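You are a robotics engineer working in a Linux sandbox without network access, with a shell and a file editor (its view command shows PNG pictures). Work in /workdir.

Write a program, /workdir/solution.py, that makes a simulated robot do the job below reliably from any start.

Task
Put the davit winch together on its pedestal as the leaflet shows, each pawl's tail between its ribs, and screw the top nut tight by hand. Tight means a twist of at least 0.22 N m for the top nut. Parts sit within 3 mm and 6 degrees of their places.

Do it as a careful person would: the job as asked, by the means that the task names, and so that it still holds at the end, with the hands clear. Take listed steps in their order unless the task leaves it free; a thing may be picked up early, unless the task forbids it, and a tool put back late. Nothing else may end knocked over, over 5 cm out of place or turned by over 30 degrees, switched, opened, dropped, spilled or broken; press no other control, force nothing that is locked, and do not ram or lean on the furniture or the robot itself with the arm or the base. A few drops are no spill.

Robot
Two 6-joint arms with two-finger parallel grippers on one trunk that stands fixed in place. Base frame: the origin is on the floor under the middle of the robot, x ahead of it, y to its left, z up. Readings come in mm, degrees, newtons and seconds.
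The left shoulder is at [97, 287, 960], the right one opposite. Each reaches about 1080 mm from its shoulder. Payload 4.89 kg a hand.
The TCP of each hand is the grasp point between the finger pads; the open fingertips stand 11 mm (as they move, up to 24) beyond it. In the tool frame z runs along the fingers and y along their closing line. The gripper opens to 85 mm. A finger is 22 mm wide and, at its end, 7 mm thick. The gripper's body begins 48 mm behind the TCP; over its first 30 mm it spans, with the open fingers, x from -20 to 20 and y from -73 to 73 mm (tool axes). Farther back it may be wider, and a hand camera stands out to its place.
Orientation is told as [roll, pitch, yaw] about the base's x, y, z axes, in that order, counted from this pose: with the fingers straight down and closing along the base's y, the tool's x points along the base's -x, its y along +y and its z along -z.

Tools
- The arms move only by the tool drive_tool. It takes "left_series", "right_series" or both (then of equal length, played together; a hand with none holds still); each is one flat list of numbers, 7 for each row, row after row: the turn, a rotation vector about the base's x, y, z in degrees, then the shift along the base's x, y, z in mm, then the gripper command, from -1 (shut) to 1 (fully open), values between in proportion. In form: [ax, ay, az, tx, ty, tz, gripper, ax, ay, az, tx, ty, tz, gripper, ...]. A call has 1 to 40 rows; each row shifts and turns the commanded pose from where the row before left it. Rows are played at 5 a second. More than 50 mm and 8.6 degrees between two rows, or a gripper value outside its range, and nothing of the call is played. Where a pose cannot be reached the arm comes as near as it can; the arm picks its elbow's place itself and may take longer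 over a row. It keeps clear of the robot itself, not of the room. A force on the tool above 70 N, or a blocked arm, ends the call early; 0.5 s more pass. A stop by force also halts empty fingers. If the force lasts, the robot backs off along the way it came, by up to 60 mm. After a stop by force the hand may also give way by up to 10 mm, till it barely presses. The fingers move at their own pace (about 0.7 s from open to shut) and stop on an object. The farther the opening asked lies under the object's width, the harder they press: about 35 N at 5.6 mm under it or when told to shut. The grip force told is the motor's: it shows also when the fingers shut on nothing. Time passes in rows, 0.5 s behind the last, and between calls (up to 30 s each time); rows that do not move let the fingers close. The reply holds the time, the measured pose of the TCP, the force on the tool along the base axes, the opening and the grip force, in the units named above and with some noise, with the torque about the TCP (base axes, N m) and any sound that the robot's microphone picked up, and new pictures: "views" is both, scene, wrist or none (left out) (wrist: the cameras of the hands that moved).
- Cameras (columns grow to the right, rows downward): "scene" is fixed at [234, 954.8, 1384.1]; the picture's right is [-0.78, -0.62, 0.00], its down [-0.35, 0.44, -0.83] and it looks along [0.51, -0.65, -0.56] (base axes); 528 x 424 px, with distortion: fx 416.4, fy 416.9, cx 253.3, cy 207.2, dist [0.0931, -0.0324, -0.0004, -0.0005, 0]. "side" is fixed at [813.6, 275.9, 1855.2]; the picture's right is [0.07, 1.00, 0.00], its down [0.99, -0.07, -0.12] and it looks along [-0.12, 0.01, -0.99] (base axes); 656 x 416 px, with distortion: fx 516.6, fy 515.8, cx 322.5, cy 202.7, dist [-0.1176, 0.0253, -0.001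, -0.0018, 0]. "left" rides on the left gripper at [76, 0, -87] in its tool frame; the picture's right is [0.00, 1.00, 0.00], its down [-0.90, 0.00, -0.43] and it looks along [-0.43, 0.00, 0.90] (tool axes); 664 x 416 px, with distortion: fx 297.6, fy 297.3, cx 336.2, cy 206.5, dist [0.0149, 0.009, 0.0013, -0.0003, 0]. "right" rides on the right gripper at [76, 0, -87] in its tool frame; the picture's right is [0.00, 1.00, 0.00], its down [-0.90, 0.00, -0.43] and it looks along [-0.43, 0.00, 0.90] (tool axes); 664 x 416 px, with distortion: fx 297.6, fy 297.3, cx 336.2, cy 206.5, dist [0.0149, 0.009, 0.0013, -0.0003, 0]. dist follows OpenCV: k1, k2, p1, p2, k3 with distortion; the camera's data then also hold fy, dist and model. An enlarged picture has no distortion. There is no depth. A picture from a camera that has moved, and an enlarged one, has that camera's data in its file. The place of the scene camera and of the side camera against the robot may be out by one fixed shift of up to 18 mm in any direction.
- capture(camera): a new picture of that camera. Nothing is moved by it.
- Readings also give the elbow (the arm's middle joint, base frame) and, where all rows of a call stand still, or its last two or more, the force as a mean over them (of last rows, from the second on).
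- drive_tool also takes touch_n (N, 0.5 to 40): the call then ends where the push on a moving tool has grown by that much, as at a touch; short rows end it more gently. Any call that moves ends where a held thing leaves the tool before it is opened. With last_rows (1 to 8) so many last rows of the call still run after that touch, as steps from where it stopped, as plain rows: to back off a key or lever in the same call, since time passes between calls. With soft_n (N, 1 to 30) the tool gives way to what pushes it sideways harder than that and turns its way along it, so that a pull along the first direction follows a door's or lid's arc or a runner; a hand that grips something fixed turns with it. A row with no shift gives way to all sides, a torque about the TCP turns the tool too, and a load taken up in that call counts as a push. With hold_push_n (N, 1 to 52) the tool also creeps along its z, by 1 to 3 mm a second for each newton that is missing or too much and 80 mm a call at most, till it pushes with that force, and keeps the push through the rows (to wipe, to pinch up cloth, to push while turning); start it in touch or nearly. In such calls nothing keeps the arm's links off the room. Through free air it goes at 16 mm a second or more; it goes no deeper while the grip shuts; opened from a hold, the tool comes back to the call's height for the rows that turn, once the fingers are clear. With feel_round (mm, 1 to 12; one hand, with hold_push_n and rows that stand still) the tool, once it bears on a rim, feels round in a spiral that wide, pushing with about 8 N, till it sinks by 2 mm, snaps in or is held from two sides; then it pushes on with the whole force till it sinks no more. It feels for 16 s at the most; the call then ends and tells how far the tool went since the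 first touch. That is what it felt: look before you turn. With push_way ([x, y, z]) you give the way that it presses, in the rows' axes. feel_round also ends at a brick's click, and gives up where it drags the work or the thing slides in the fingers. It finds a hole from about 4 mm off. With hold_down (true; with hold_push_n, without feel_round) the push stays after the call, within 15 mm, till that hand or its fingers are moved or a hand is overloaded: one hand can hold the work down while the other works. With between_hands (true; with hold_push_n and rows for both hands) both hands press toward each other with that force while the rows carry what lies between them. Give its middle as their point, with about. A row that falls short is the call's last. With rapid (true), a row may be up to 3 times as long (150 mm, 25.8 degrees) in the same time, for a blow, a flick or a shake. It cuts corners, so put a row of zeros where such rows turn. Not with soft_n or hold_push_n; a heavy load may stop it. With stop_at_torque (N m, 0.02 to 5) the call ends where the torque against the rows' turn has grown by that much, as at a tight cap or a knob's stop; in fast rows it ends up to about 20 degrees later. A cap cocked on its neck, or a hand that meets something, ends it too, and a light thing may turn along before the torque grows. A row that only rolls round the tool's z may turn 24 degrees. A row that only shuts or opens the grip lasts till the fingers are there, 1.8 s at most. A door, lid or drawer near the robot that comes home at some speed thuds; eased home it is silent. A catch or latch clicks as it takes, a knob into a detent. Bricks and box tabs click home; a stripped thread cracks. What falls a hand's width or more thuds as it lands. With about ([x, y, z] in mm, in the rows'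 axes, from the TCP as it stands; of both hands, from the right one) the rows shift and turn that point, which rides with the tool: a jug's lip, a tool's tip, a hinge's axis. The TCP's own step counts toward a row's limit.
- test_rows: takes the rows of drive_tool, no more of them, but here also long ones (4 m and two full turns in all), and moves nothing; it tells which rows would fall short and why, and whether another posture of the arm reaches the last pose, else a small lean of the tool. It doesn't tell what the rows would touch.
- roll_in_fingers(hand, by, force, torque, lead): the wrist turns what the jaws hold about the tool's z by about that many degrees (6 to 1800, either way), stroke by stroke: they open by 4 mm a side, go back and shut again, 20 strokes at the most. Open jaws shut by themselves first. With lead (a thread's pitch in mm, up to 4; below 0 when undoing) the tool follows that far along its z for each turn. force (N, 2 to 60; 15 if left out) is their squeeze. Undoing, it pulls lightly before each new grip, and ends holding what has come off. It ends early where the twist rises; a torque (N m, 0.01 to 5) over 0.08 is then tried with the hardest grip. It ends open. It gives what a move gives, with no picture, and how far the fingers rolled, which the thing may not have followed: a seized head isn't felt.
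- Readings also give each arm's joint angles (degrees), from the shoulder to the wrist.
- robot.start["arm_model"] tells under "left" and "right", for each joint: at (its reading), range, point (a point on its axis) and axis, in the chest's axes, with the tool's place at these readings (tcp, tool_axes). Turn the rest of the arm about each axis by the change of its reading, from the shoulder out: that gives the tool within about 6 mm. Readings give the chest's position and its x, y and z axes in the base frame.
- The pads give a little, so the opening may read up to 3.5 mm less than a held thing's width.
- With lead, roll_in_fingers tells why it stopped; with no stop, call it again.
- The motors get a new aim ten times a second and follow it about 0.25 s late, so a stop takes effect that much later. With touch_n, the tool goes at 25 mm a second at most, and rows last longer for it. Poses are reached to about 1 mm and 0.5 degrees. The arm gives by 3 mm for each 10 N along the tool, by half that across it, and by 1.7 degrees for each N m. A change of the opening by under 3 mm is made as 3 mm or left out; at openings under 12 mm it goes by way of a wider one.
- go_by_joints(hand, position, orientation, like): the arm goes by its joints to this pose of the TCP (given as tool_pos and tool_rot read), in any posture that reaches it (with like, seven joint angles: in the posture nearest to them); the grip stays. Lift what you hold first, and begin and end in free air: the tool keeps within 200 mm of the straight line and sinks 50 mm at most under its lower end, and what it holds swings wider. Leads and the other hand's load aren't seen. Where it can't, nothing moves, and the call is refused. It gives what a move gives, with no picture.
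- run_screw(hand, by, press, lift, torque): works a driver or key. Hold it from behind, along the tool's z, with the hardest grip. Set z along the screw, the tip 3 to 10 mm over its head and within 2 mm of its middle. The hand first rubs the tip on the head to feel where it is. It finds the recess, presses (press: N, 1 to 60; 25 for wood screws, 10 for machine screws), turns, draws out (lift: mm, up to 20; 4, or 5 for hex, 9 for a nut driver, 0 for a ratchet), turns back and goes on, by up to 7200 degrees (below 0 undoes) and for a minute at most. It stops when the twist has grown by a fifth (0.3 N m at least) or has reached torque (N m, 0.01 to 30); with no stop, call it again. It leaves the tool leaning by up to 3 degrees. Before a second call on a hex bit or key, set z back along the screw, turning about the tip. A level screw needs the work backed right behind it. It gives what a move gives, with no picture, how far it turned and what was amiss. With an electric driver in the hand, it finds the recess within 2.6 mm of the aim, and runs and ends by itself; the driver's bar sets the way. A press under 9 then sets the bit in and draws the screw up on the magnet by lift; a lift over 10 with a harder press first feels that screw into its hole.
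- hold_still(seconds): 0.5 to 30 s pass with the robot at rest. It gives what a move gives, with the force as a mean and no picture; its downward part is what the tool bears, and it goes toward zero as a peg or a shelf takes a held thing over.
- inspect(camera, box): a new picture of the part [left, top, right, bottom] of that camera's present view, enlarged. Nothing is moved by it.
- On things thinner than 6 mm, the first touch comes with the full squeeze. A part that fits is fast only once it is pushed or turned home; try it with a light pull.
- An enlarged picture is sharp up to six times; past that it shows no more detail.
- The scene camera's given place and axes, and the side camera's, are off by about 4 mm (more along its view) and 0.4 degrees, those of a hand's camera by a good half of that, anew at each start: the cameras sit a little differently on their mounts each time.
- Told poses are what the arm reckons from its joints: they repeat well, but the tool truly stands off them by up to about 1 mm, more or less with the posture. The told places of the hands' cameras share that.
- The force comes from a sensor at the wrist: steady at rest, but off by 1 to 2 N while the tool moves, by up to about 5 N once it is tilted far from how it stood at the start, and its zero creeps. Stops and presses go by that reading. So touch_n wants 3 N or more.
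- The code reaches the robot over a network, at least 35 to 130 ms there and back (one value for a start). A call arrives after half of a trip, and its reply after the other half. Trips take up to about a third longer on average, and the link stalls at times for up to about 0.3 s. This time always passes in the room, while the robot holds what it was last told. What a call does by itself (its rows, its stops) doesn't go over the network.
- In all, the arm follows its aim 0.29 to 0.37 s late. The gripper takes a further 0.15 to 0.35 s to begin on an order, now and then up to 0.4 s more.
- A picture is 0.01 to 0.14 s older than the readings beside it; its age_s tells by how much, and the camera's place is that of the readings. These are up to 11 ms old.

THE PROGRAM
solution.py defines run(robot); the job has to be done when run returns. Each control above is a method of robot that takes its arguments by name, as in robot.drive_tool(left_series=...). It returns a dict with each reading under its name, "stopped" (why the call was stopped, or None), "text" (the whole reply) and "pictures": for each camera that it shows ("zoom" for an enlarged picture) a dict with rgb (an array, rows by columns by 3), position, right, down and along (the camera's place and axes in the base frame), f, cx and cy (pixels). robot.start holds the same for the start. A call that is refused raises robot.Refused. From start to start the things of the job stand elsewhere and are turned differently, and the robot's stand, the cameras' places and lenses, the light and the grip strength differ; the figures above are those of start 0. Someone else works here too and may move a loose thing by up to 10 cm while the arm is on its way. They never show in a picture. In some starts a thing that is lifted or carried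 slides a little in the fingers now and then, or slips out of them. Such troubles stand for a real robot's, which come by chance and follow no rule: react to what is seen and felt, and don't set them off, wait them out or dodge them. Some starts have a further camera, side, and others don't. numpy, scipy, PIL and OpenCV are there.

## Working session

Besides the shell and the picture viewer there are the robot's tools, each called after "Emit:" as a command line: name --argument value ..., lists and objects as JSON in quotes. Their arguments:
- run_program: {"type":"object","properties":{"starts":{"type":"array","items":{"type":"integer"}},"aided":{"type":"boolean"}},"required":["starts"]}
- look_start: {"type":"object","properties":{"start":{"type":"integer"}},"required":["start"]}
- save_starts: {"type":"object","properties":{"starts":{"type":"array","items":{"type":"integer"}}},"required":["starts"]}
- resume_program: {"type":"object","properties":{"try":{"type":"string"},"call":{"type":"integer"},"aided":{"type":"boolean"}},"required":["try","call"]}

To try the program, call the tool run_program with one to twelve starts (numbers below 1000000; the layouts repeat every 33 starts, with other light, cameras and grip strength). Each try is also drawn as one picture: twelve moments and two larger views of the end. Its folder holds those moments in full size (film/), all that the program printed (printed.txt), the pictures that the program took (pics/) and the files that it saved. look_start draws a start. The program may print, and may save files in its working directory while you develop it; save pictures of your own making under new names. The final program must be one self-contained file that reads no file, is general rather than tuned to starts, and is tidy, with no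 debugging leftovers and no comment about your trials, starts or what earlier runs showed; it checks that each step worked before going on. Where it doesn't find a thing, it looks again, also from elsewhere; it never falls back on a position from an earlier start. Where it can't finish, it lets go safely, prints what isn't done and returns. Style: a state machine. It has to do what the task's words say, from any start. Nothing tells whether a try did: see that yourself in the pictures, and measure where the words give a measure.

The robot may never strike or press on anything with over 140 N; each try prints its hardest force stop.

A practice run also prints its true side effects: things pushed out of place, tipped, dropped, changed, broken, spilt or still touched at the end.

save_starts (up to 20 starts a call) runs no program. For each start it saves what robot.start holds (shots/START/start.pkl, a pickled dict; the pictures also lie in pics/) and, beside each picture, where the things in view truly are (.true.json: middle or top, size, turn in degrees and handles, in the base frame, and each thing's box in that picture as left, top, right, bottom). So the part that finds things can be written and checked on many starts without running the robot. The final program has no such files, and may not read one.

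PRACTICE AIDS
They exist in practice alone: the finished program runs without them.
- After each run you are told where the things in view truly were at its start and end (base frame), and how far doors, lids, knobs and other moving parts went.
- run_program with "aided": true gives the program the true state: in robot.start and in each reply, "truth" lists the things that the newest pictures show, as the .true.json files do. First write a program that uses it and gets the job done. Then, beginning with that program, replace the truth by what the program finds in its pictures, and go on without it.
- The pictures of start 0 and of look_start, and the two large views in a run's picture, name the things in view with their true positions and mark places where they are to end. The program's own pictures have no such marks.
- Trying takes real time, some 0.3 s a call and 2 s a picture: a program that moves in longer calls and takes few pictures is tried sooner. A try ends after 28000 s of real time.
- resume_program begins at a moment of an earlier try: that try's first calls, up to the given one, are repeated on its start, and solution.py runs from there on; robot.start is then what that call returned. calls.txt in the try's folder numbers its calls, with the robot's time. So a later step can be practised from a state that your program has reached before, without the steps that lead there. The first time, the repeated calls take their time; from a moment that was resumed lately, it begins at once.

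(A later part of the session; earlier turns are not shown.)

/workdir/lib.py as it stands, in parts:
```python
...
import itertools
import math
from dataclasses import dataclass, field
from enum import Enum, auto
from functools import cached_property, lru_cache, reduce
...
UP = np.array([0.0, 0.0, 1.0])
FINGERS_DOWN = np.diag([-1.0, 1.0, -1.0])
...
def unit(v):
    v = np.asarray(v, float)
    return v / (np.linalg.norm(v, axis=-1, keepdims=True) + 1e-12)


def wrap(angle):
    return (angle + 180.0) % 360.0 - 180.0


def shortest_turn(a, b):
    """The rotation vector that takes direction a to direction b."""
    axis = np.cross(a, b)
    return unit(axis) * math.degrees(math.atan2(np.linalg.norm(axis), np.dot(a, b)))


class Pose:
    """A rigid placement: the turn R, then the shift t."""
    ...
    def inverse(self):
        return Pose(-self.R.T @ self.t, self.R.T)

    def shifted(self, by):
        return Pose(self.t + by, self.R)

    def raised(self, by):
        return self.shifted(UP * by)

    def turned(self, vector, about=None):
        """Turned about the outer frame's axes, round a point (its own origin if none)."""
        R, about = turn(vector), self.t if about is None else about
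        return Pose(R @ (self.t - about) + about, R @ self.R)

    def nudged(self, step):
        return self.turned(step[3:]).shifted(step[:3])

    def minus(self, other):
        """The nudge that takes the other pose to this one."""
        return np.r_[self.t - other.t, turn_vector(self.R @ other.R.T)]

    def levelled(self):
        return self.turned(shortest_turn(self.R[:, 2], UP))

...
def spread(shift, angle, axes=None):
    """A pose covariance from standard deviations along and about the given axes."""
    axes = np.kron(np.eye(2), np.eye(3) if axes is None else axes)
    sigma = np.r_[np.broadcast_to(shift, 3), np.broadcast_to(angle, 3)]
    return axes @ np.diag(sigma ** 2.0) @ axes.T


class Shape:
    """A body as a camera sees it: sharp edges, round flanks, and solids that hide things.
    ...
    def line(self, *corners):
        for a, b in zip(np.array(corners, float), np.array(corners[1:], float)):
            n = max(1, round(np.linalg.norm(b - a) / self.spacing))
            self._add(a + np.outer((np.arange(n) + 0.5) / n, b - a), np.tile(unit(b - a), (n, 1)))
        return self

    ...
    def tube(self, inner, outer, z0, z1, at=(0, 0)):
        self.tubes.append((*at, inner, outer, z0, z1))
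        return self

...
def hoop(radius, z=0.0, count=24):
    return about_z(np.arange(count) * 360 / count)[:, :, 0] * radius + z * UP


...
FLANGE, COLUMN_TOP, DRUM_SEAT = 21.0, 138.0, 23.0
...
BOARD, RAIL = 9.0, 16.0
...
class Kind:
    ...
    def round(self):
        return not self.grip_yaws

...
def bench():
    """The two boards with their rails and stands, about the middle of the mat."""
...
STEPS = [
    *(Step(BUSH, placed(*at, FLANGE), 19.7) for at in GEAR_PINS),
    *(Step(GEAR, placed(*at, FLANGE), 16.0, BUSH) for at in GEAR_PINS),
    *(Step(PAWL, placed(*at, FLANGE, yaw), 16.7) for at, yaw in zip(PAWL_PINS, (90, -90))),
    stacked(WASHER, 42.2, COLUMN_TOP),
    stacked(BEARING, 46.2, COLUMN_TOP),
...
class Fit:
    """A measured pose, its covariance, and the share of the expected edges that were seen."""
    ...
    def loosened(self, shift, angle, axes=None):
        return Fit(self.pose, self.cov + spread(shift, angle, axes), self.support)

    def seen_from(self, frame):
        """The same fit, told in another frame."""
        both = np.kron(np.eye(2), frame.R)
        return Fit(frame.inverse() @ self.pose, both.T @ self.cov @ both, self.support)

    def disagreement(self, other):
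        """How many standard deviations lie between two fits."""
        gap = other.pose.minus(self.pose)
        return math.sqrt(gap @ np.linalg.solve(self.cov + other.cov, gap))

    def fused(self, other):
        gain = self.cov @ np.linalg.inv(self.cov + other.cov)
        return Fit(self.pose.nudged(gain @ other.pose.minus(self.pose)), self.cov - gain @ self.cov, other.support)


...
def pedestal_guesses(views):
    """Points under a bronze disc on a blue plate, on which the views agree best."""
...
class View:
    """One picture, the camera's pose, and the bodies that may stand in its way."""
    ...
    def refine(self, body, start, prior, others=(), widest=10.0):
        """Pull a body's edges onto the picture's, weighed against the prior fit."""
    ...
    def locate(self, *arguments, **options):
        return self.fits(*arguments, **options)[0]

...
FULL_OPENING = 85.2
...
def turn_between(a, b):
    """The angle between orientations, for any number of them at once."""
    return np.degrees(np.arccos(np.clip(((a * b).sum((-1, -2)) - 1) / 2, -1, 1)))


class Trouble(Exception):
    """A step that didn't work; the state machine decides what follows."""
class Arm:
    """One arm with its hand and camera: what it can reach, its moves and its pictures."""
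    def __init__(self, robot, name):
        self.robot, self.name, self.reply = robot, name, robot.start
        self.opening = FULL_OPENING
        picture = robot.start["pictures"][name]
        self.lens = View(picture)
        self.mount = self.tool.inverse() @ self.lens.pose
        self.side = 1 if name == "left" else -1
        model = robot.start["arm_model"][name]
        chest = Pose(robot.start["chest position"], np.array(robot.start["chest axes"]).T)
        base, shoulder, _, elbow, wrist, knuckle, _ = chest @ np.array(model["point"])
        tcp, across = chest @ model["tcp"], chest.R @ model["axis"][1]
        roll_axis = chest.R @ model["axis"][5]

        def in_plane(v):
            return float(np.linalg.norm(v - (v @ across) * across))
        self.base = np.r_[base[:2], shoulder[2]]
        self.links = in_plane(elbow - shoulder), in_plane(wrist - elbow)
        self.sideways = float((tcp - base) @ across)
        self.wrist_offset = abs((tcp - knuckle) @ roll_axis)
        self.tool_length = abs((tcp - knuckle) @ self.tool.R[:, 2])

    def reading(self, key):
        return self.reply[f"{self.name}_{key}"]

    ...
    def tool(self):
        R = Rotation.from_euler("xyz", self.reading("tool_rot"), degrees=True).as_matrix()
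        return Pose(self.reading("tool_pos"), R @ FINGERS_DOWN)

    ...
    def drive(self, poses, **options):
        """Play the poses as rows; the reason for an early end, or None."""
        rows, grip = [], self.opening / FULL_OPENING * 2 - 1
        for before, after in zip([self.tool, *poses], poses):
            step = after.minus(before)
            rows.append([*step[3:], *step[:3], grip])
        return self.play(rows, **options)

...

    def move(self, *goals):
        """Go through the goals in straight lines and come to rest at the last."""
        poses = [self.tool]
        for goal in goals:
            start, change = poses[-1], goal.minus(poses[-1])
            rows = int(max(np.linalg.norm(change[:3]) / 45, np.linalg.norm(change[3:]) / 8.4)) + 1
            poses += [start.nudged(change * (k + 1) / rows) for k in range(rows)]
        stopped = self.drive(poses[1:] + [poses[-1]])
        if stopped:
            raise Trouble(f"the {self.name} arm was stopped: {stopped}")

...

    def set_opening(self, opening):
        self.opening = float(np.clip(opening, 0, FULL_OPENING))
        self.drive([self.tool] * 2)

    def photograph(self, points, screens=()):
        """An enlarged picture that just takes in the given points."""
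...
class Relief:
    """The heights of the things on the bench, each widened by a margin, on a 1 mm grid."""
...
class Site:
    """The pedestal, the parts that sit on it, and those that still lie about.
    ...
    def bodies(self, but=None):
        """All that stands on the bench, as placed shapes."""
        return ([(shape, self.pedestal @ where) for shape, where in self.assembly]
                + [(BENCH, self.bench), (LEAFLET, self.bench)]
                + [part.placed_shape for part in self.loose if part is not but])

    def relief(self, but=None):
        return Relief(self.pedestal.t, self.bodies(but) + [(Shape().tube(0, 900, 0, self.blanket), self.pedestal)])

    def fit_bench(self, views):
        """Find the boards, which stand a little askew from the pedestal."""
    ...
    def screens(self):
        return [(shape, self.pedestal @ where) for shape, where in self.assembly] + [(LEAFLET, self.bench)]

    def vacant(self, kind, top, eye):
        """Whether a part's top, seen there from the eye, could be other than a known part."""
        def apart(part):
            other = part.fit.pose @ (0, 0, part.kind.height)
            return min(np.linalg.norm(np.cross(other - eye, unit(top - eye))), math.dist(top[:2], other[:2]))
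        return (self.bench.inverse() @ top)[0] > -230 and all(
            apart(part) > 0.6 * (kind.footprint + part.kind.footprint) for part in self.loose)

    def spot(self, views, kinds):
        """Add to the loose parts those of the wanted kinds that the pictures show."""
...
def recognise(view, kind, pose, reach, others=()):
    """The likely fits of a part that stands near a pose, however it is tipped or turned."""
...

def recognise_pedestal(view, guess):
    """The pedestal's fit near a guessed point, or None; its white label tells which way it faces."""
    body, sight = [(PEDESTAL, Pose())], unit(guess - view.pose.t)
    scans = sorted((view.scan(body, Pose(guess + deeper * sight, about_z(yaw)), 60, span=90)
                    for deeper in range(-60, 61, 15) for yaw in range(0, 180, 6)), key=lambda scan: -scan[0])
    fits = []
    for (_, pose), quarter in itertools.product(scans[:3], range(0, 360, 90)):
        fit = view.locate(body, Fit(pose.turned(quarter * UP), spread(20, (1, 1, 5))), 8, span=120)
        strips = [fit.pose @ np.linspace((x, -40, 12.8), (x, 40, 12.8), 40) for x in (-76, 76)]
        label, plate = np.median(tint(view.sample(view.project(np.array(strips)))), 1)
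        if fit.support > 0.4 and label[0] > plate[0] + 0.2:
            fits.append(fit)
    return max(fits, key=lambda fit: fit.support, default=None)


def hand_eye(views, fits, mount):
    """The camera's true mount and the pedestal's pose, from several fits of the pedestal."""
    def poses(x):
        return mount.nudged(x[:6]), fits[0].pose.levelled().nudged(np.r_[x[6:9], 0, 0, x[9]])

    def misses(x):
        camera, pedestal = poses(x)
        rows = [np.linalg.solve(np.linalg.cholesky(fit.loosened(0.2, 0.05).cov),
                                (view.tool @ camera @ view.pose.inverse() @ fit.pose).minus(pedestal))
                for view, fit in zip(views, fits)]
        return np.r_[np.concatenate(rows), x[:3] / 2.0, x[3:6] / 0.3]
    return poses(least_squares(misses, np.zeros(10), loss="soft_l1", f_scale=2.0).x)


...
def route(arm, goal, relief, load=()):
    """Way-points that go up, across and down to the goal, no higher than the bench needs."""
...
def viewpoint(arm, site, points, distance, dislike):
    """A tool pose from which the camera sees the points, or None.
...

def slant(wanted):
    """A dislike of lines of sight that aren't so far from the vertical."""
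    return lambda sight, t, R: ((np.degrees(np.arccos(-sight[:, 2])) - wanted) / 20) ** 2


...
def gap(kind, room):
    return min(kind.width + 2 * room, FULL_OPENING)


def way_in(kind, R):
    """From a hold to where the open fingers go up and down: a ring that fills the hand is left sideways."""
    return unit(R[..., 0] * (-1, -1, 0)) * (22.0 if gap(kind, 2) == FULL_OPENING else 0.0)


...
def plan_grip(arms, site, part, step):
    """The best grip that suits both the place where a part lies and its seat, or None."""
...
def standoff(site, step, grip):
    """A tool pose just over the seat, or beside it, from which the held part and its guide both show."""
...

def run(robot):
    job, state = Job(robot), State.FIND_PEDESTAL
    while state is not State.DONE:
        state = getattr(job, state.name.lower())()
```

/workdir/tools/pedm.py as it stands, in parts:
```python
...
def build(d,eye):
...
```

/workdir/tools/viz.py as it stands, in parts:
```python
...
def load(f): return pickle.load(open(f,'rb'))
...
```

```bash
cd /workdir && python3 - <<'EOF'
p='src/d_robot.py'; s=open(p).read()
a=s.index('    def move(self, *goals):'); b=s.index('    def set_opening')
s=s[:a]+'''    def rows(self, legs):
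        """Poses row by row along straight legs, each a goal and a speed."""
        poses = [self.tool]
        for goal, speed in legs:
            start, change = poses[-1], goal.minus(poses[-1])
            rows = int(max(np.linalg.norm(change[:3]) * 5 / speed, np.linalg.norm(change[3:]) / 8.4)) + 1
            poses += [start.nudged(change * (k + 1) / rows) for k in range(rows)]
        return poses[1:]

    def move(self, *goals, speed=225):
        """Go through the goals in straight lines and come to rest at the last."""
        stopped = self.drive(self.rows((goal, speed) for goal in goals) + [goals[-1]])
        if stopped:
            raise Trouble(f"the {self.name} arm was stopped: {stopped}")

    def settle(self, goal, within=0.12):
        """Go to a goal near by, and trim the pose until the readings agree with it."""
        for _ in range(4):
            miss = goal.minus(self.tool)
            if np.linalg.norm(miss[:3]) < within and np.linalg.norm(miss[3:]) < 0.2:
                return
            self.move(goal, speed=80)

    def creep(self, *legs, touch=5.0):
        """Go along some legs until the tool touches something; True if it did."""
        return bool(self.drive(self.rows(legs), touch_n=touch))

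'''+s[b:]
open(p,'w').write(s)
p='src/e_site.py'; s=open(p).read()
a=s.index('def hand_eye')
s=s[:a]+'''def hand_eye(views, fits, mount, known):
    """The camera's true mount and the pedestal's pose, from fits of the pedestal and what was known of it."""
    def poses(x):
        return mount.nudged(x[:6]), known.pose.levelled().nudged(np.r_[x[6:9], 0, 0, x[9]])

    def miss(fit, pose):
        return np.linalg.solve(np.linalg.cholesky(fit.cov), fit.pose.minus(pose))

    def misses(x):
        camera, pedestal = poses(x)
        rows = [miss(fit.loosened(0.2, 0.05), view.pose @ (view.tool @ camera).inverse() @ pedestal)
                for view, fit in zip(views, fits)]
        return np.r_[np.concatenate(rows), miss(known, pedestal), x[:3] / 2.5, x[3:6] / 0.3]
    return poses(least_squares(misses, np.zeros(10), loss="soft_l1", f_scale=2.0).x)


'''
s=s.replace('''    def relief(self, but=None):
        return Relief(self.pedestal.t, self.bodies(but) + [(Shape().tube(0, 900, 0, self.blanket), self.pedestal)])
''','''    def relief(self, but=None, blanket=0.0):
        cover = Shape().tube(0, 900, 0, max(blanket, self.blanket))
        return Relief(self.pedestal.t, self.bodies(but) + [(cover, self.pedestal)])
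''')
s=s.replace('''def recognise_pedestal(''','''def reconciled(first, second):
    """The best fit that two pictures' lists of fits agree on, or None."""
    pairs = [(a.support + b.support - 0.03 * a.disagreement(b), a, b)
             for a, b in itertools.product(first, second) if a.disagreement(b) < 5]
    return Fit.fused(*max(pairs, key=lambda pair: pair[0])[1:]) if pairs else None


def recognise_pedestal(''')
open(p,'w').write(s)
p='src/f_plan.py'; s=open(p).read()
s=s.replace('''def slant(wanted):
    """A dislike of lines of sight that aren't so far from the vertical."""
    return lambda sight, t, R: ((np.degrees(np.arccos(-sight[:, 2])) - wanted) / 20) ** 2
''','''def slant(wanted, unlike=()):
    """A dislike of lines of sight that aren't so far from the vertical, or are near some others."""
    def dislike(sight, t, R):
        repeats = sum(2 * np.exp(-(np.degrees(np.arccos(np.clip(sight @ other, -1, 1))) / 25) ** 2) for other in unlike)
        return ((np.degrees(np.arccos(-sight[:, 2])) - wanted) / 20) ** 2 + repeats
    return dislike
''')
open(p,'w').write(s)
EOF
cat > src/g_job.py <<'EOF'
# ----------------------------------------------------------------------------- the state machine

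HOVER = 45.0
CRUISE = 85.0


class State(Enum):
    FIND_PEDESTAL = auto()
    CALIBRATE = auto()
    SURVEY = auto()
    CHOOSE = auto()
    SEARCH = auto()
    INSPECT = auto()
    APPROACH = auto()
    GRASP = auto()
    ALIGN = auto()
    INSERT = auto()
    RELEASE = auto()
    VERIFY = auto()
    TIGHTEN = auto()
    RECOVER = auto()
    FINISH = auto()
    DONE = auto()


class Job:
    """The states of the job. Each method named after a state does its work and names the next."""

    def __init__(self, robot):
        self.robot = robot
        self.arms = [Arm(robot, "left"), Arm(robot, "right")]
        self.todo, self.failures = list(STEPS), 0
        self.site = self.part = self.grip = self.target = self.last_seen = None
        self.glimpses = []

    @property
    def step(self):
        return self.todo[0]

    @property
    def usable_arms(self):
        return [arm for arm in self.arms if arm.calibrated]

    @property
    def missing(self):
        """The kinds of the parts that are still needed and haven't been found."""
        return list((Counter(step.kind for step in self.todo) - Counter(p.kind for p in self.site.loose)).elements())

    def nearest_arms(self, point):
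        return sorted(self.usable_arms or self.arms, key=lambda arm: np.linalg.norm(point - arm.base))

    def park(self, arm):
        rest = Pose(arm.base + (360, arm.side * 80, 140), FINGERS_DOWN)
        if np.linalg.norm(arm.tool.t - rest.t) > 20:
            arm.move(*route(arm, rest, self.site.relief(blanket=CRUISE)))

    def travel(self, arm, goal, load=()):
        """Move an arm over the bench to a goal, once the other one is out of its way."""
        self.park(next(other for other in self.arms if other is not arm))
        far = np.linalg.norm((goal.t - arm.tool.t)[:2]) > 100
        arm.move(*route(arm, goal, self.site.relief(blanket=CRUISE * far), load))

    def look(self, arms, points, distance, dislike, frame=None):
        """A picture of the points by the first of the arms that can get a view, or None."""
        for arm in arms:
            pose = viewpoint(arm, self.site, points, distance, dislike)
            if pose:
                self.travel(arm, pose)
                return arm.photograph(points if frame is None else frame)
        return None

    def look_down(self, middle, angle=0):
        return self.look(self.nearest_arms(middle), middle + hoop(60), 330, slant(angle), middle + hoop(155))

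    def find_pedestal(self):
        views = [View(picture) for picture in self.robot.start["pictures"].values()]
        for guess, angle in itertools.product(pedestal_guesses(views), (10, 30)):
            self.site = Site(Pose(guess), blanket=280)
            view = self.look(self.nearest_arms(guess), guess + hoop(120, 20), 400, slant(angle))
            fit = view and recognise_pedestal(view, guess)
            if fit:
                self.site = Site(fit.pose, blanket=110)
                return State.CALIBRATE
        raise Trouble("the pedestal wasn't found")

    def calibrate(self):
        """Find how each hand's camera truly sits, by looking at the pedestal from several sides."""
        site, doubt = self.site, spread(8, 3)
        points = site.pedestal @ np.vstack([hoop(62, FLANGE), hoop(16, COLUMN_TOP)])
        frame = site.pedestal @ np.vstack([hoop(90, 13), hoop(20, COLUMN_TOP)])
        for arm in self.nearest_arms(site.pedestal.t):
            views, fits = [], []

            def dislike(sight, t, R):
                apart = np.min([np.full(len(R), 100.0)] + [turn_between(R, view.tool.R) for view in views], 0)
                fingers = slant(25, [view.tool.R[:, 2] for view in views])(R[..., 2], t, R)
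                return 0.3 * slant(30)(sight, t, R) + 0.6 * fingers - apart / 40
            for _ in range(5):
                view = self.look([arm], points, 230, dislike, frame)
                fit = view and view.locate(site.assembly, Fit(site.pedestal, spread(8, 3)), 12, span=150)
                trace(arm.name, fit and (fit.support, fit.pose.minus(site.pedestal)))
                if fit and fit.support > 0.45:
                    views.append(view)
                    fits.append(fit)
            if len(fits) >= 3:
                arm.mount, pedestal = hand_eye(views, fits, arm.mount, Fit(site.pedestal, doubt))
                site.pedestal = site.pedestal if self.usable_arms else pedestal
                arm.calibrated, doubt = True, spread(0.7, 0.2)
                trace(arm.name, arm.mount.t, pedestal.t, pedestal.yaw)
        if not self.usable_arms:
            raise Trouble("no camera could be calibrated")
        return State.SURVEY

    def survey(self):
        site = self.site
        places = [(x * way, y) for y, way in ((-380, -1), (-160, 1), (160, -1), (380, 1)) for x in (-105, 105)]
        views = list(filter(None, (self.look_down(site.bench @ (*place, BOARD)) for place in places)))
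        site.fit_bench(views)
        site.spot(views, self.missing)
        site.blanket = 0.0
        trace([(p.kind.name, (site.bench.inverse() @ p.fit.pose.t).round(), round(p.fit.support, 2)) for p in site.loose])
        return State.CHOOSE

    def choose(self):
        """Of the parts that suit the next step, take the one with the easiest grip."""
        if not self.todo:
            return State.TIGHTEN
        options = [(part, plan_grip(self.usable_arms, self.site, part, self.step))
                   for part in self.site.loose if part.kind is self.step.kind]
        if not options:
            return State.SEARCH
        self.part, self.grip = min(options, key=lambda option: option[1].cost if option[1] else np.inf)
        return State.INSPECT

    def search(self):
        """Look for the next part round the place where it was last seen."""
        for angle in (0, 25):
            view = self.look_down(self.last_seen, angle)
            self.site.spot([view] if view else [], self.missing)
            if any(part.kind is self.step.kind for part in self.site.loose):
                return State.CHOOSE
        raise Trouble(f"the {self.step.kind.name} wasn't found")

    def hover_pose(self):
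        where, hold = self.part.fit.pose, self.grip.hold
        return (where @ hold).shifted(where.R @ way_in(self.part.kind, hold.R) + HOVER * UP)

    def lose_part(self):
        print(f"The {self.part.kind.name} isn't where it was.")
        self.site.loose.remove(self.part)
        self.last_seen = self.part.fit.pose.t
        return State.SEARCH

    def inspect(self):
        """Measure the part and its neighbours, from another side than the hand will come from."""
        site, part, kind = self.site, self.part, self.part.kind
        where, arms, later = part.fit.pose, self.nearest_arms(part.fit.pose.t), []
        if self.grip:
            arms, later = [self.grip.arm, *arms], [unit(where.t - (self.hover_pose() @ self.grip.arm.mount).t)]
        frame = np.vstack([where @ kind.hull, where.t + hoop(kind.radius + 42, kind.height / 2)])
        view = self.look(arms, where @ hoop(kind.radius + 1, kind.height + 1), 150 + 2 * kind.extent, slant(25, later), frame)
        self.glimpses = recognise(view, kind, where, 14, site.bodies(but=part)) if view else []
        trace([(round(f.support, 2), f.pose.minus(where)) for f in self.glimpses[:3]])
        if not self.glimpses:
            return self.lose_part()
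        part.fit = self.glimpses[0]
        for other in site.loose:
            if other is not part and math.dist(other.fit.pose.t[:2], where.t[:2]) < kind.radius + other.kind.radius + 30:
                other.fit = next(iter(recognise(view, other.kind, other.fit.pose, 8, site.bodies(but=other))), other.fit)
        return State.APPROACH

    def hover(self):
        """Plan the grip and bring the open fingers over the part."""
        self.grip = plan_grip(self.usable_arms, self.site, self.part, self.step)
        if not self.grip:
            raise Trouble(f"there is no way to grip the {self.part.kind.name}")
        arm, goal = self.grip.arm, self.hover_pose()
        trace(arm.name, "lean", math.degrees(math.asin(self.grip.hold.R[2, 0])), "cost", self.grip.cost, "drop", self.grip.drop)
        arm.set_opening(gap(self.part.kind, 4.5))
        if np.linalg.norm(goal.minus(arm.tool)) > 12:
            self.travel(arm, goal)
        arm.settle(goal, 0.3)
        return arm

    def approach(self):
        """From just above, measure the part again; the two pictures have to agree."""
        arm, part, kind = self.hover(), self.part, self.part.kind
        view = arm.photograph(np.vstack([part.fit.pose @ kind.hull, part.fit.pose @ hoop(kind.extent + 10)]))
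        fits = recognise(view, kind, part.fit.pose, 8, self.site.bodies(but=part))
        trace([(round(f.support, 2), f.pose.minus(part.fit.pose), f.disagreement(part.fit)) for f in fits[:3]])
        if not fits:
            return self.lose_part()
        fit = reconciled(self.glimpses, fits)
        part.fit = fit or fits[0]
        if not fit:
            raise Trouble(f"two pictures of the {kind.name} disagree")
        trace("at", self.site.bench.inverse() @ fit.pose.t, "tilt", fit.pose.tilt)
        return State.GRASP

    def check_hold(self):
        arm, kind = self.grip.arm, self.part.kind
        if not -4.5 < arm.width - kind.width < 1.5:
            raise Trouble(f"the {kind.name} isn't in the fingers")

    def grasp(self):
        arm, kind = self.hover(), self.part.kind
        goal = self.part.fit.pose @ self.grip.hold
        entry = arm.tool.raised(-HOVER)
        arm.creep((entry.raised(22), 25), (entry, 15), (goal, 15))
        trace("miss", goal.minus(arm.tool), arm.reading("wrist_force"), arm.reply["stopped"])
        if np.linalg.norm(goal.t - arm.tool.t) > 2.5:
            raise Trouble(f"the fingers met something on their way to the {kind.name}")
        arm.set_opening(kind.width - 8)
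        trace("width", arm.width, arm.reading("finger_force"), arm.reading("wrist_force"))
        self.check_hold()
        self.grip.hold = self.part.fit.pose.inverse() @ arm.tool
        arm.move(arm.tool.raised(35), speed=50)
        trace("width", arm.width, arm.reading("wrist_force"))
        self.check_hold()
        self.site.loose.remove(self.part)
        return State.ALIGN

    def align(self):
        """Measure the held part and its guide in one picture, and bring the one over the other."""
        site, step, grip = self.site, self.step, self.grip
        arm, kind, seat = grip.arm, step.kind, site.pedestal @ step.seat
        self.travel(arm, standoff(site, step, grip), [grip.hold.inverse() @ kind.hull])
        self.check_hold()
        expected = arm.tool @ grip.hold.inverse()
        view = arm.photograph(np.vstack([expected @ kind.hull, seat @ step.mouth,
                                         seat @ hoop(kind.bore + 16, step.mouth[0, 2] - 5)]))
        held = recognise_held(view, kind, expected, site.screens())
        trace("held", held.support, held.seen_from(arm.tool).pose.minus(arm.tool.inverse() @ expected), np.diag(held.cov) ** 0.5)
        if held.support < 0.45:
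            raise Trouble(f"the {kind.name} wasn't seen in the fingers")
        self.target = site.sighted_seat(view, step, [(kind.shape, held.pose)])
        trace("seat", self.target.minus(seat))
        if kind.round:
            self.target = Pose(self.target.t, held.pose.levelled().R)
        grip.hold, grip.spin = held.pose.inverse() @ arm.tool, wrap(self.target.yaw - seat.yaw)
        if np.linalg.norm(self.target.minus(held.pose)[3:]) > 4:
            return State.ALIGN
        arm.settle((self.target @ grip.hold).raised(step.travel + 12))
        return State.INSERT

    def insert(self):
        """Lower the part by touch; where it bears on a rim, feel round for the way in."""
        arm, step = self.grip.arm, self.step
        home = (self.target @ self.grip.hold).raised(self.grip.drop + step.thread)
        mouth = step.travel - self.grip.drop - step.thread
        arm.settle(home.raised(mouth + 4), 0.08)
        for _ in range(3):
            height = arm.tool.t[2] - home.t[2]
            heights = ((mouth - 5, 6), (5, 25), (0 if self.grip.drop else -1.5, 6))
            arm.creep(*((home.raised(z), speed) for z, speed in heights if z < height))
            trace("short", arm.tool.minus(home), arm.reading("wrist_force"), arm.reply["stopped"])
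            self.check_hold()
            if arm.tool.t[2] - home.t[2] < 1.2:
                return State.RELEASE
            arm.drive([arm.tool], hold_push_n=8, feel_round=3, push_way=[0, 0, -1])
            trace("felt", arm.tool.minus(home), arm.reading("wrist_force"), arm.reply["text"][:400])
            home = Pose((*arm.tool.t[:2], home.t[2]), home.R)
        raise Trouble(f"the {step.kind.name} didn't go home")

    def release(self):
        arm, kind = self.grip.arm, self.step.kind
        arm.move(arm.tool.raised(0.6))
        arm.set_opening(gap(kind, 3))
        clear = arm.tool.shifted(way_in(kind, arm.tool.R))
        arm.move(clear, clear.raised(25), speed=40)
        return State.VERIFY

    def verify(self):
        """See that the part sits in its place."""
        site, step, kind = self.site, self.step, self.step.kind
        seat = site.pedestal @ step.seat.raised(step.thread)
        points = seat @ hoop(kind.radius, kind.height + 0.5)
        view = self.look([self.grip.arm], points, 150 + kind.extent, slant(45), seat @ np.vstack([kind.hull, hoop(kind.extent + 25)]))
        fit = site.sighted_part(view, kind, seat)
        off = fit.pose.minus(step.seat.raised(step.thread))
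        trace("sits", fit.support, off)
        if fit.support < 0.4 or np.linalg.norm(off[:3]) > 2.5 or np.linalg.norm(off[3:5 if kind.round else 6]) > 5:
            raise Trouble(f"the {kind.name} doesn't sit in its place")
        site.seated.append((kind, fit.pose))
        self.todo.pop(0)
        self.failures = 0
        return State.CHOOSE

    def tighten(self):
        return State.FINISH

    def recover(self):
        return State.FINISH

    def finish(self):
        return State.DONE


def run(robot):
    job, state = Job(robot), State.FIND_PEDESTAL
    while state is not State.DONE:
        try:
            state = getattr(job, state.name.lower())()
        except (Trouble, robot.Refused) as trouble:
            print(f"{state.name}: {trouble}")
            state = State.RECOVER
EOF
python3 - <<'EOF'
p='/workdir/src/e_site.py'; s=open(p).read()
s=s.replace('''    def vacant(self, kind, top, eye):''','''    def sighted_pedestal(self, view, others):
        """The pedestal's pose as a close picture shows it."""
        fit = view.locate(self.assembly, Fit(self.pedestal, spread(1.2, 0.25)), 5, others=others, span=200)
        trace("pedestal", fit.support, fit.pose.minus(self.pedestal))
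        if fit.support < 0.35:
            raise Trouble("the pedestal isn't where it was")
        return fit.pose

    def sighted_seat(self, view, step, others):
        """A step's seat as a close picture shows it, centred on its guide."""
        pedestal = self.sighted_pedestal(view, others)
        seat = pedestal @ step.seat
        if step.guide:
            kind, where = min((entry for entry in self.seated if entry[0] is step.guide),
                              key=lambda entry: np.linalg.norm(entry[1].t - step.seat.t))
            others = others + [(shape, pedestal @ pose) for shape, pose in self.assembly if pose is not where]
            prior = Fit(pedestal @ where, spread((0.4, 0.4, 0.2), 0.5))
            guide = view.refine(kind.body, prior.pose, prior, others, 5)
            trace("guide", guide.support, guide.pose.minus(prior.pose))
            seat = Pose((*(guide.pose @ (0, 0, kind.height))[:2], seat.t[2]), seat.R)
        return seat.turned(shortest_turn(seat.R[:, 2], UP), seat @ (0, 0, step.mouth[0, 2]))

    def sighted_part(self, view, kind, seat):
        """The fit of a part that should be on a seat, in the pedestal's frame."""
        fit = view.locate(kind.body, Fit(seat, spread((1.5, 1.5, 4), (3, 3, 10))), 6, others=self.screens())
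        pedestal = self.sighted_pedestal(view, [(kind.shape, fit.pose)])
        prior = Fit(pedestal @ self.pedestal.inverse() @ seat, spread((0.5, 0.5, 3), (1.5, 1.5, 10)))
        return view.refine(kind.body, fit.pose, prior, self.screens(), 4).seen_from(pedestal)

    def vacant(self, kind, top, eye):''')
s=s.replace('''def reconciled(''','''def recognise_held(view, kind, expected, others):
    """The fit of a part in the fingers, where it may have slid, or swung about their closing line."""
    axes = view.tool.R
    expected = expected.shifted(axes[:, 1] * ((view.tool.t - expected @ kind.middle) @ axes[:, 1]))
    guesses = [expected.turned(axes[:, 1] * angle) for angle in range(-40, 41, 8)]
    return view.locate(kind.body, Fit(expected, spread((2.5, 1, 2.5), (3, 8, 3), axes)), 10, guesses, others)


def reconciled(''')
open(p,'w').write(s)
p='/workdir/src/a_geometry.py'; s=open(p).read()
s=s.replace("import math\n","import math\nfrom collections import Counter\n")
open(p,'w').write(s)
p='/workdir/src/d_robot.py'; s=open(p).read()
s=s.replace("self.opening = FULL_OPENING\n","self.opening, self.calibrated = FULL_OPENING, False\n")
s=s.replace('''        self.opening = float(np.clip(opening, 0, FULL_OPENING))
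        self.drive([self.tool] * 2)
''','''        if opening != self.opening:
            self.opening = opening
            self.drive([self.tool] * 3)
''')
open(p,'w').write(s)
EOF
cat > src/zz_dev.py <<'EOF'


# ======================================================= development only
import pickle, traceback, time as _time, base64, io, zlib
np.set_printoptions(precision=2, suppress=True, linewidth=200)


def _fmt(x):
    if isinstance(x, (float, np.floating)):
        return "%.2f" % x
    if isinstance(x, (list, tuple)):
        return "(" + " ".join(_fmt(y) for y in x) + ")"
    return str(x)


def trace(*a):
    print("     ", *[_fmt(x) for x in a])


def _pack(reply):
    out = dict(reply); out["pictures"] = {}
    for k, p in (reply.get("pictures") or {}).items():
        q = dict(p); q["png"] = cv2.imencode(".png", q.pop("rgb"))[1].tobytes(); out["pictures"][k] = q
    return out


class _Recorder:
    def __init__(self, robot):
        self._robot, self.start, self.Refused = robot, robot.start, robot.Refused
        self._file = open("log.pkl", "wb"); self.count = 0; self.t = 0
        pickle.dump(("start", {}, _pack(robot.start)), self._file); self._file.flush()

    def __getattr__(self, name):
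        if name.startswith("_"):
            raise AttributeError(name)
        def call(**kw):
            self.count += 1
            try:
                reply = getattr(self._robot, name)(**kw)
            except self.Refused as e:
                pickle.dump((name, kw, "REFUSED " + str(e)), self._file); self._file.flush(); raise
            pickle.dump((name, kw, _pack(reply)), self._file); self._file.flush()
            self.t = reply.get("t", self.t)
            if "thud" in reply["text"] or "crack" in reply["text"]:
                print("      SOUND", self.count, [l for l in reply["text"].splitlines() if "thud" in l or "crack" in l])
            return reply
        return call


_CONST = {k: v for k, v in list(globals().items()) if isinstance(v, Kind)}
_CONST.update({"step%d" % i: s for i, s in enumerate(STEPS)})
_CLASSES = {k: v for k, v in list(globals().items()) if isinstance(v, type) and v.__module__ == Job.__module__}


class _P(pickle.Pickler):
    def persistent_id(self, o):
        if isinstance(o, (Kind, Step)):
            return next((k for k, v in _CONST.items() if v is o), None)
        if isinstance(o, type) and _CLASSES.get(o.__name__) is o:
            return "class " + o.__name__
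        if o is self.robot:
            return "robot"
        if isinstance(o, np.ndarray) and o.size > 20000:
            return "none"


class _U(pickle.Unpickler):
    def persistent_load(self, k):
        return self.robot if k == "robot" else None if k == "none" else _CLASSES[k[6:]] if k.startswith("class ") else _CONST[k]


def freeze(job):
    f = io.BytesIO(); p = _P(f); p.robot = job.robot; p.dump(job); return f.getvalue()


def thaw(blob, robot):
    u = _U(io.BytesIO(blob)); u.robot = robot; return u.load()


RESUME = None
STOP_AFTER = None
EXPERIMENT = None


def _states(job, state, robot, base, file):
    while state is not State.DONE:
        if STOP_AFTER is not None and len(STEPS) - len(job.todo) >= STOP_AFTER:
            break
        pickle.dump((base + robot.count, robot.count, state.name, len(STEPS) - len(job.todo), freeze(job)), file); file.flush()
        print("[%d] t%.0f %s %s" % (base + robot.count, robot.t, state.name, job.step.kind.name if job.todo else ""))
        state = job.advance(state)


def run(robot):
    t0 = _time.time()
    robot = _Recorder(robot)
    try:
        if RESUME:
            base, name, blob = RESUME
            job, state = thaw(zlib.decompress(base64.b64decode(blob)), robot), State[name]
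        else:
            base, job, state = 0, Job(robot), State.FIND_PEDESTAL
        if EXPERIMENT:
            state = EXPERIMENT(job, robot) or State.DONE
        _states(job, state, robot, base, open("states.pkl", "wb"))
    except Exception:
        print(traceback.format_exc())
    print("real time", round(_time.time() - t0), "cpu", round(_time.process_time()))
EOF
python3 - <<'EOF'
p='/workdir/src/g_job.py'; s=open(p).read()
a=s.index('\n\ndef run(robot):')
s=s[:a]+'''
    def advance(self, state):
        try:
            return getattr(self, state.name.lower())()
        except (Trouble, self.robot.Refused) as trouble:
            print(f"{state.name}: {trouble}")
            return State.RECOVER


def run(robot):
    job, state = Job(robot), State.FIND_PEDESTAL
    while state is not State.DONE:
        state = job.advance(state)
'''
open(p,'w').write(s)
EOF
cat > build.sh <<'EOF'
#!/bin/bash
# usage: build.sh [final | extra.py ...] ; dev builds append src/zz_dev.py and extras
cd /workdir
cat src/[a-y]_*.py src/zz_dev.py > lib.py
if [ "$1" = final ]; then cat src/[a-y]_*.py | grep -v '^ *trace(' > solution.py; else cat lib.py "$@" > solution.py; fi
python3 -m py_compile solution.py
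EOF
cat > tools/resume.py <<'EOF'
# usage: resume.py RUN CALL [STATE] -> writes /tmp/resume.py (append with ./build.sh /tmp/resume.py)
import sys,pickle,zlib,base64
f=open(f'/workdir/runs/{sys.argv[1]}/states.pkl','rb'); hit=None
while True:
    try: e=pickle.load(f)
    except Exception: break
    if e[0]==int(sys.argv[2]) and (len(sys.argv)<4 or e[2]==sys.argv[3]) and not hit: hit=e
print(hit[:4])
open('/tmp/resume.py','w').write(f'\nRESUME = ({hit[0]}, {hit[2]!r}, {base64.b64encode(zlib.compress(hit[4])).decode()!r})\n')
EOF
./build.sh
```

```text
(no output)
```

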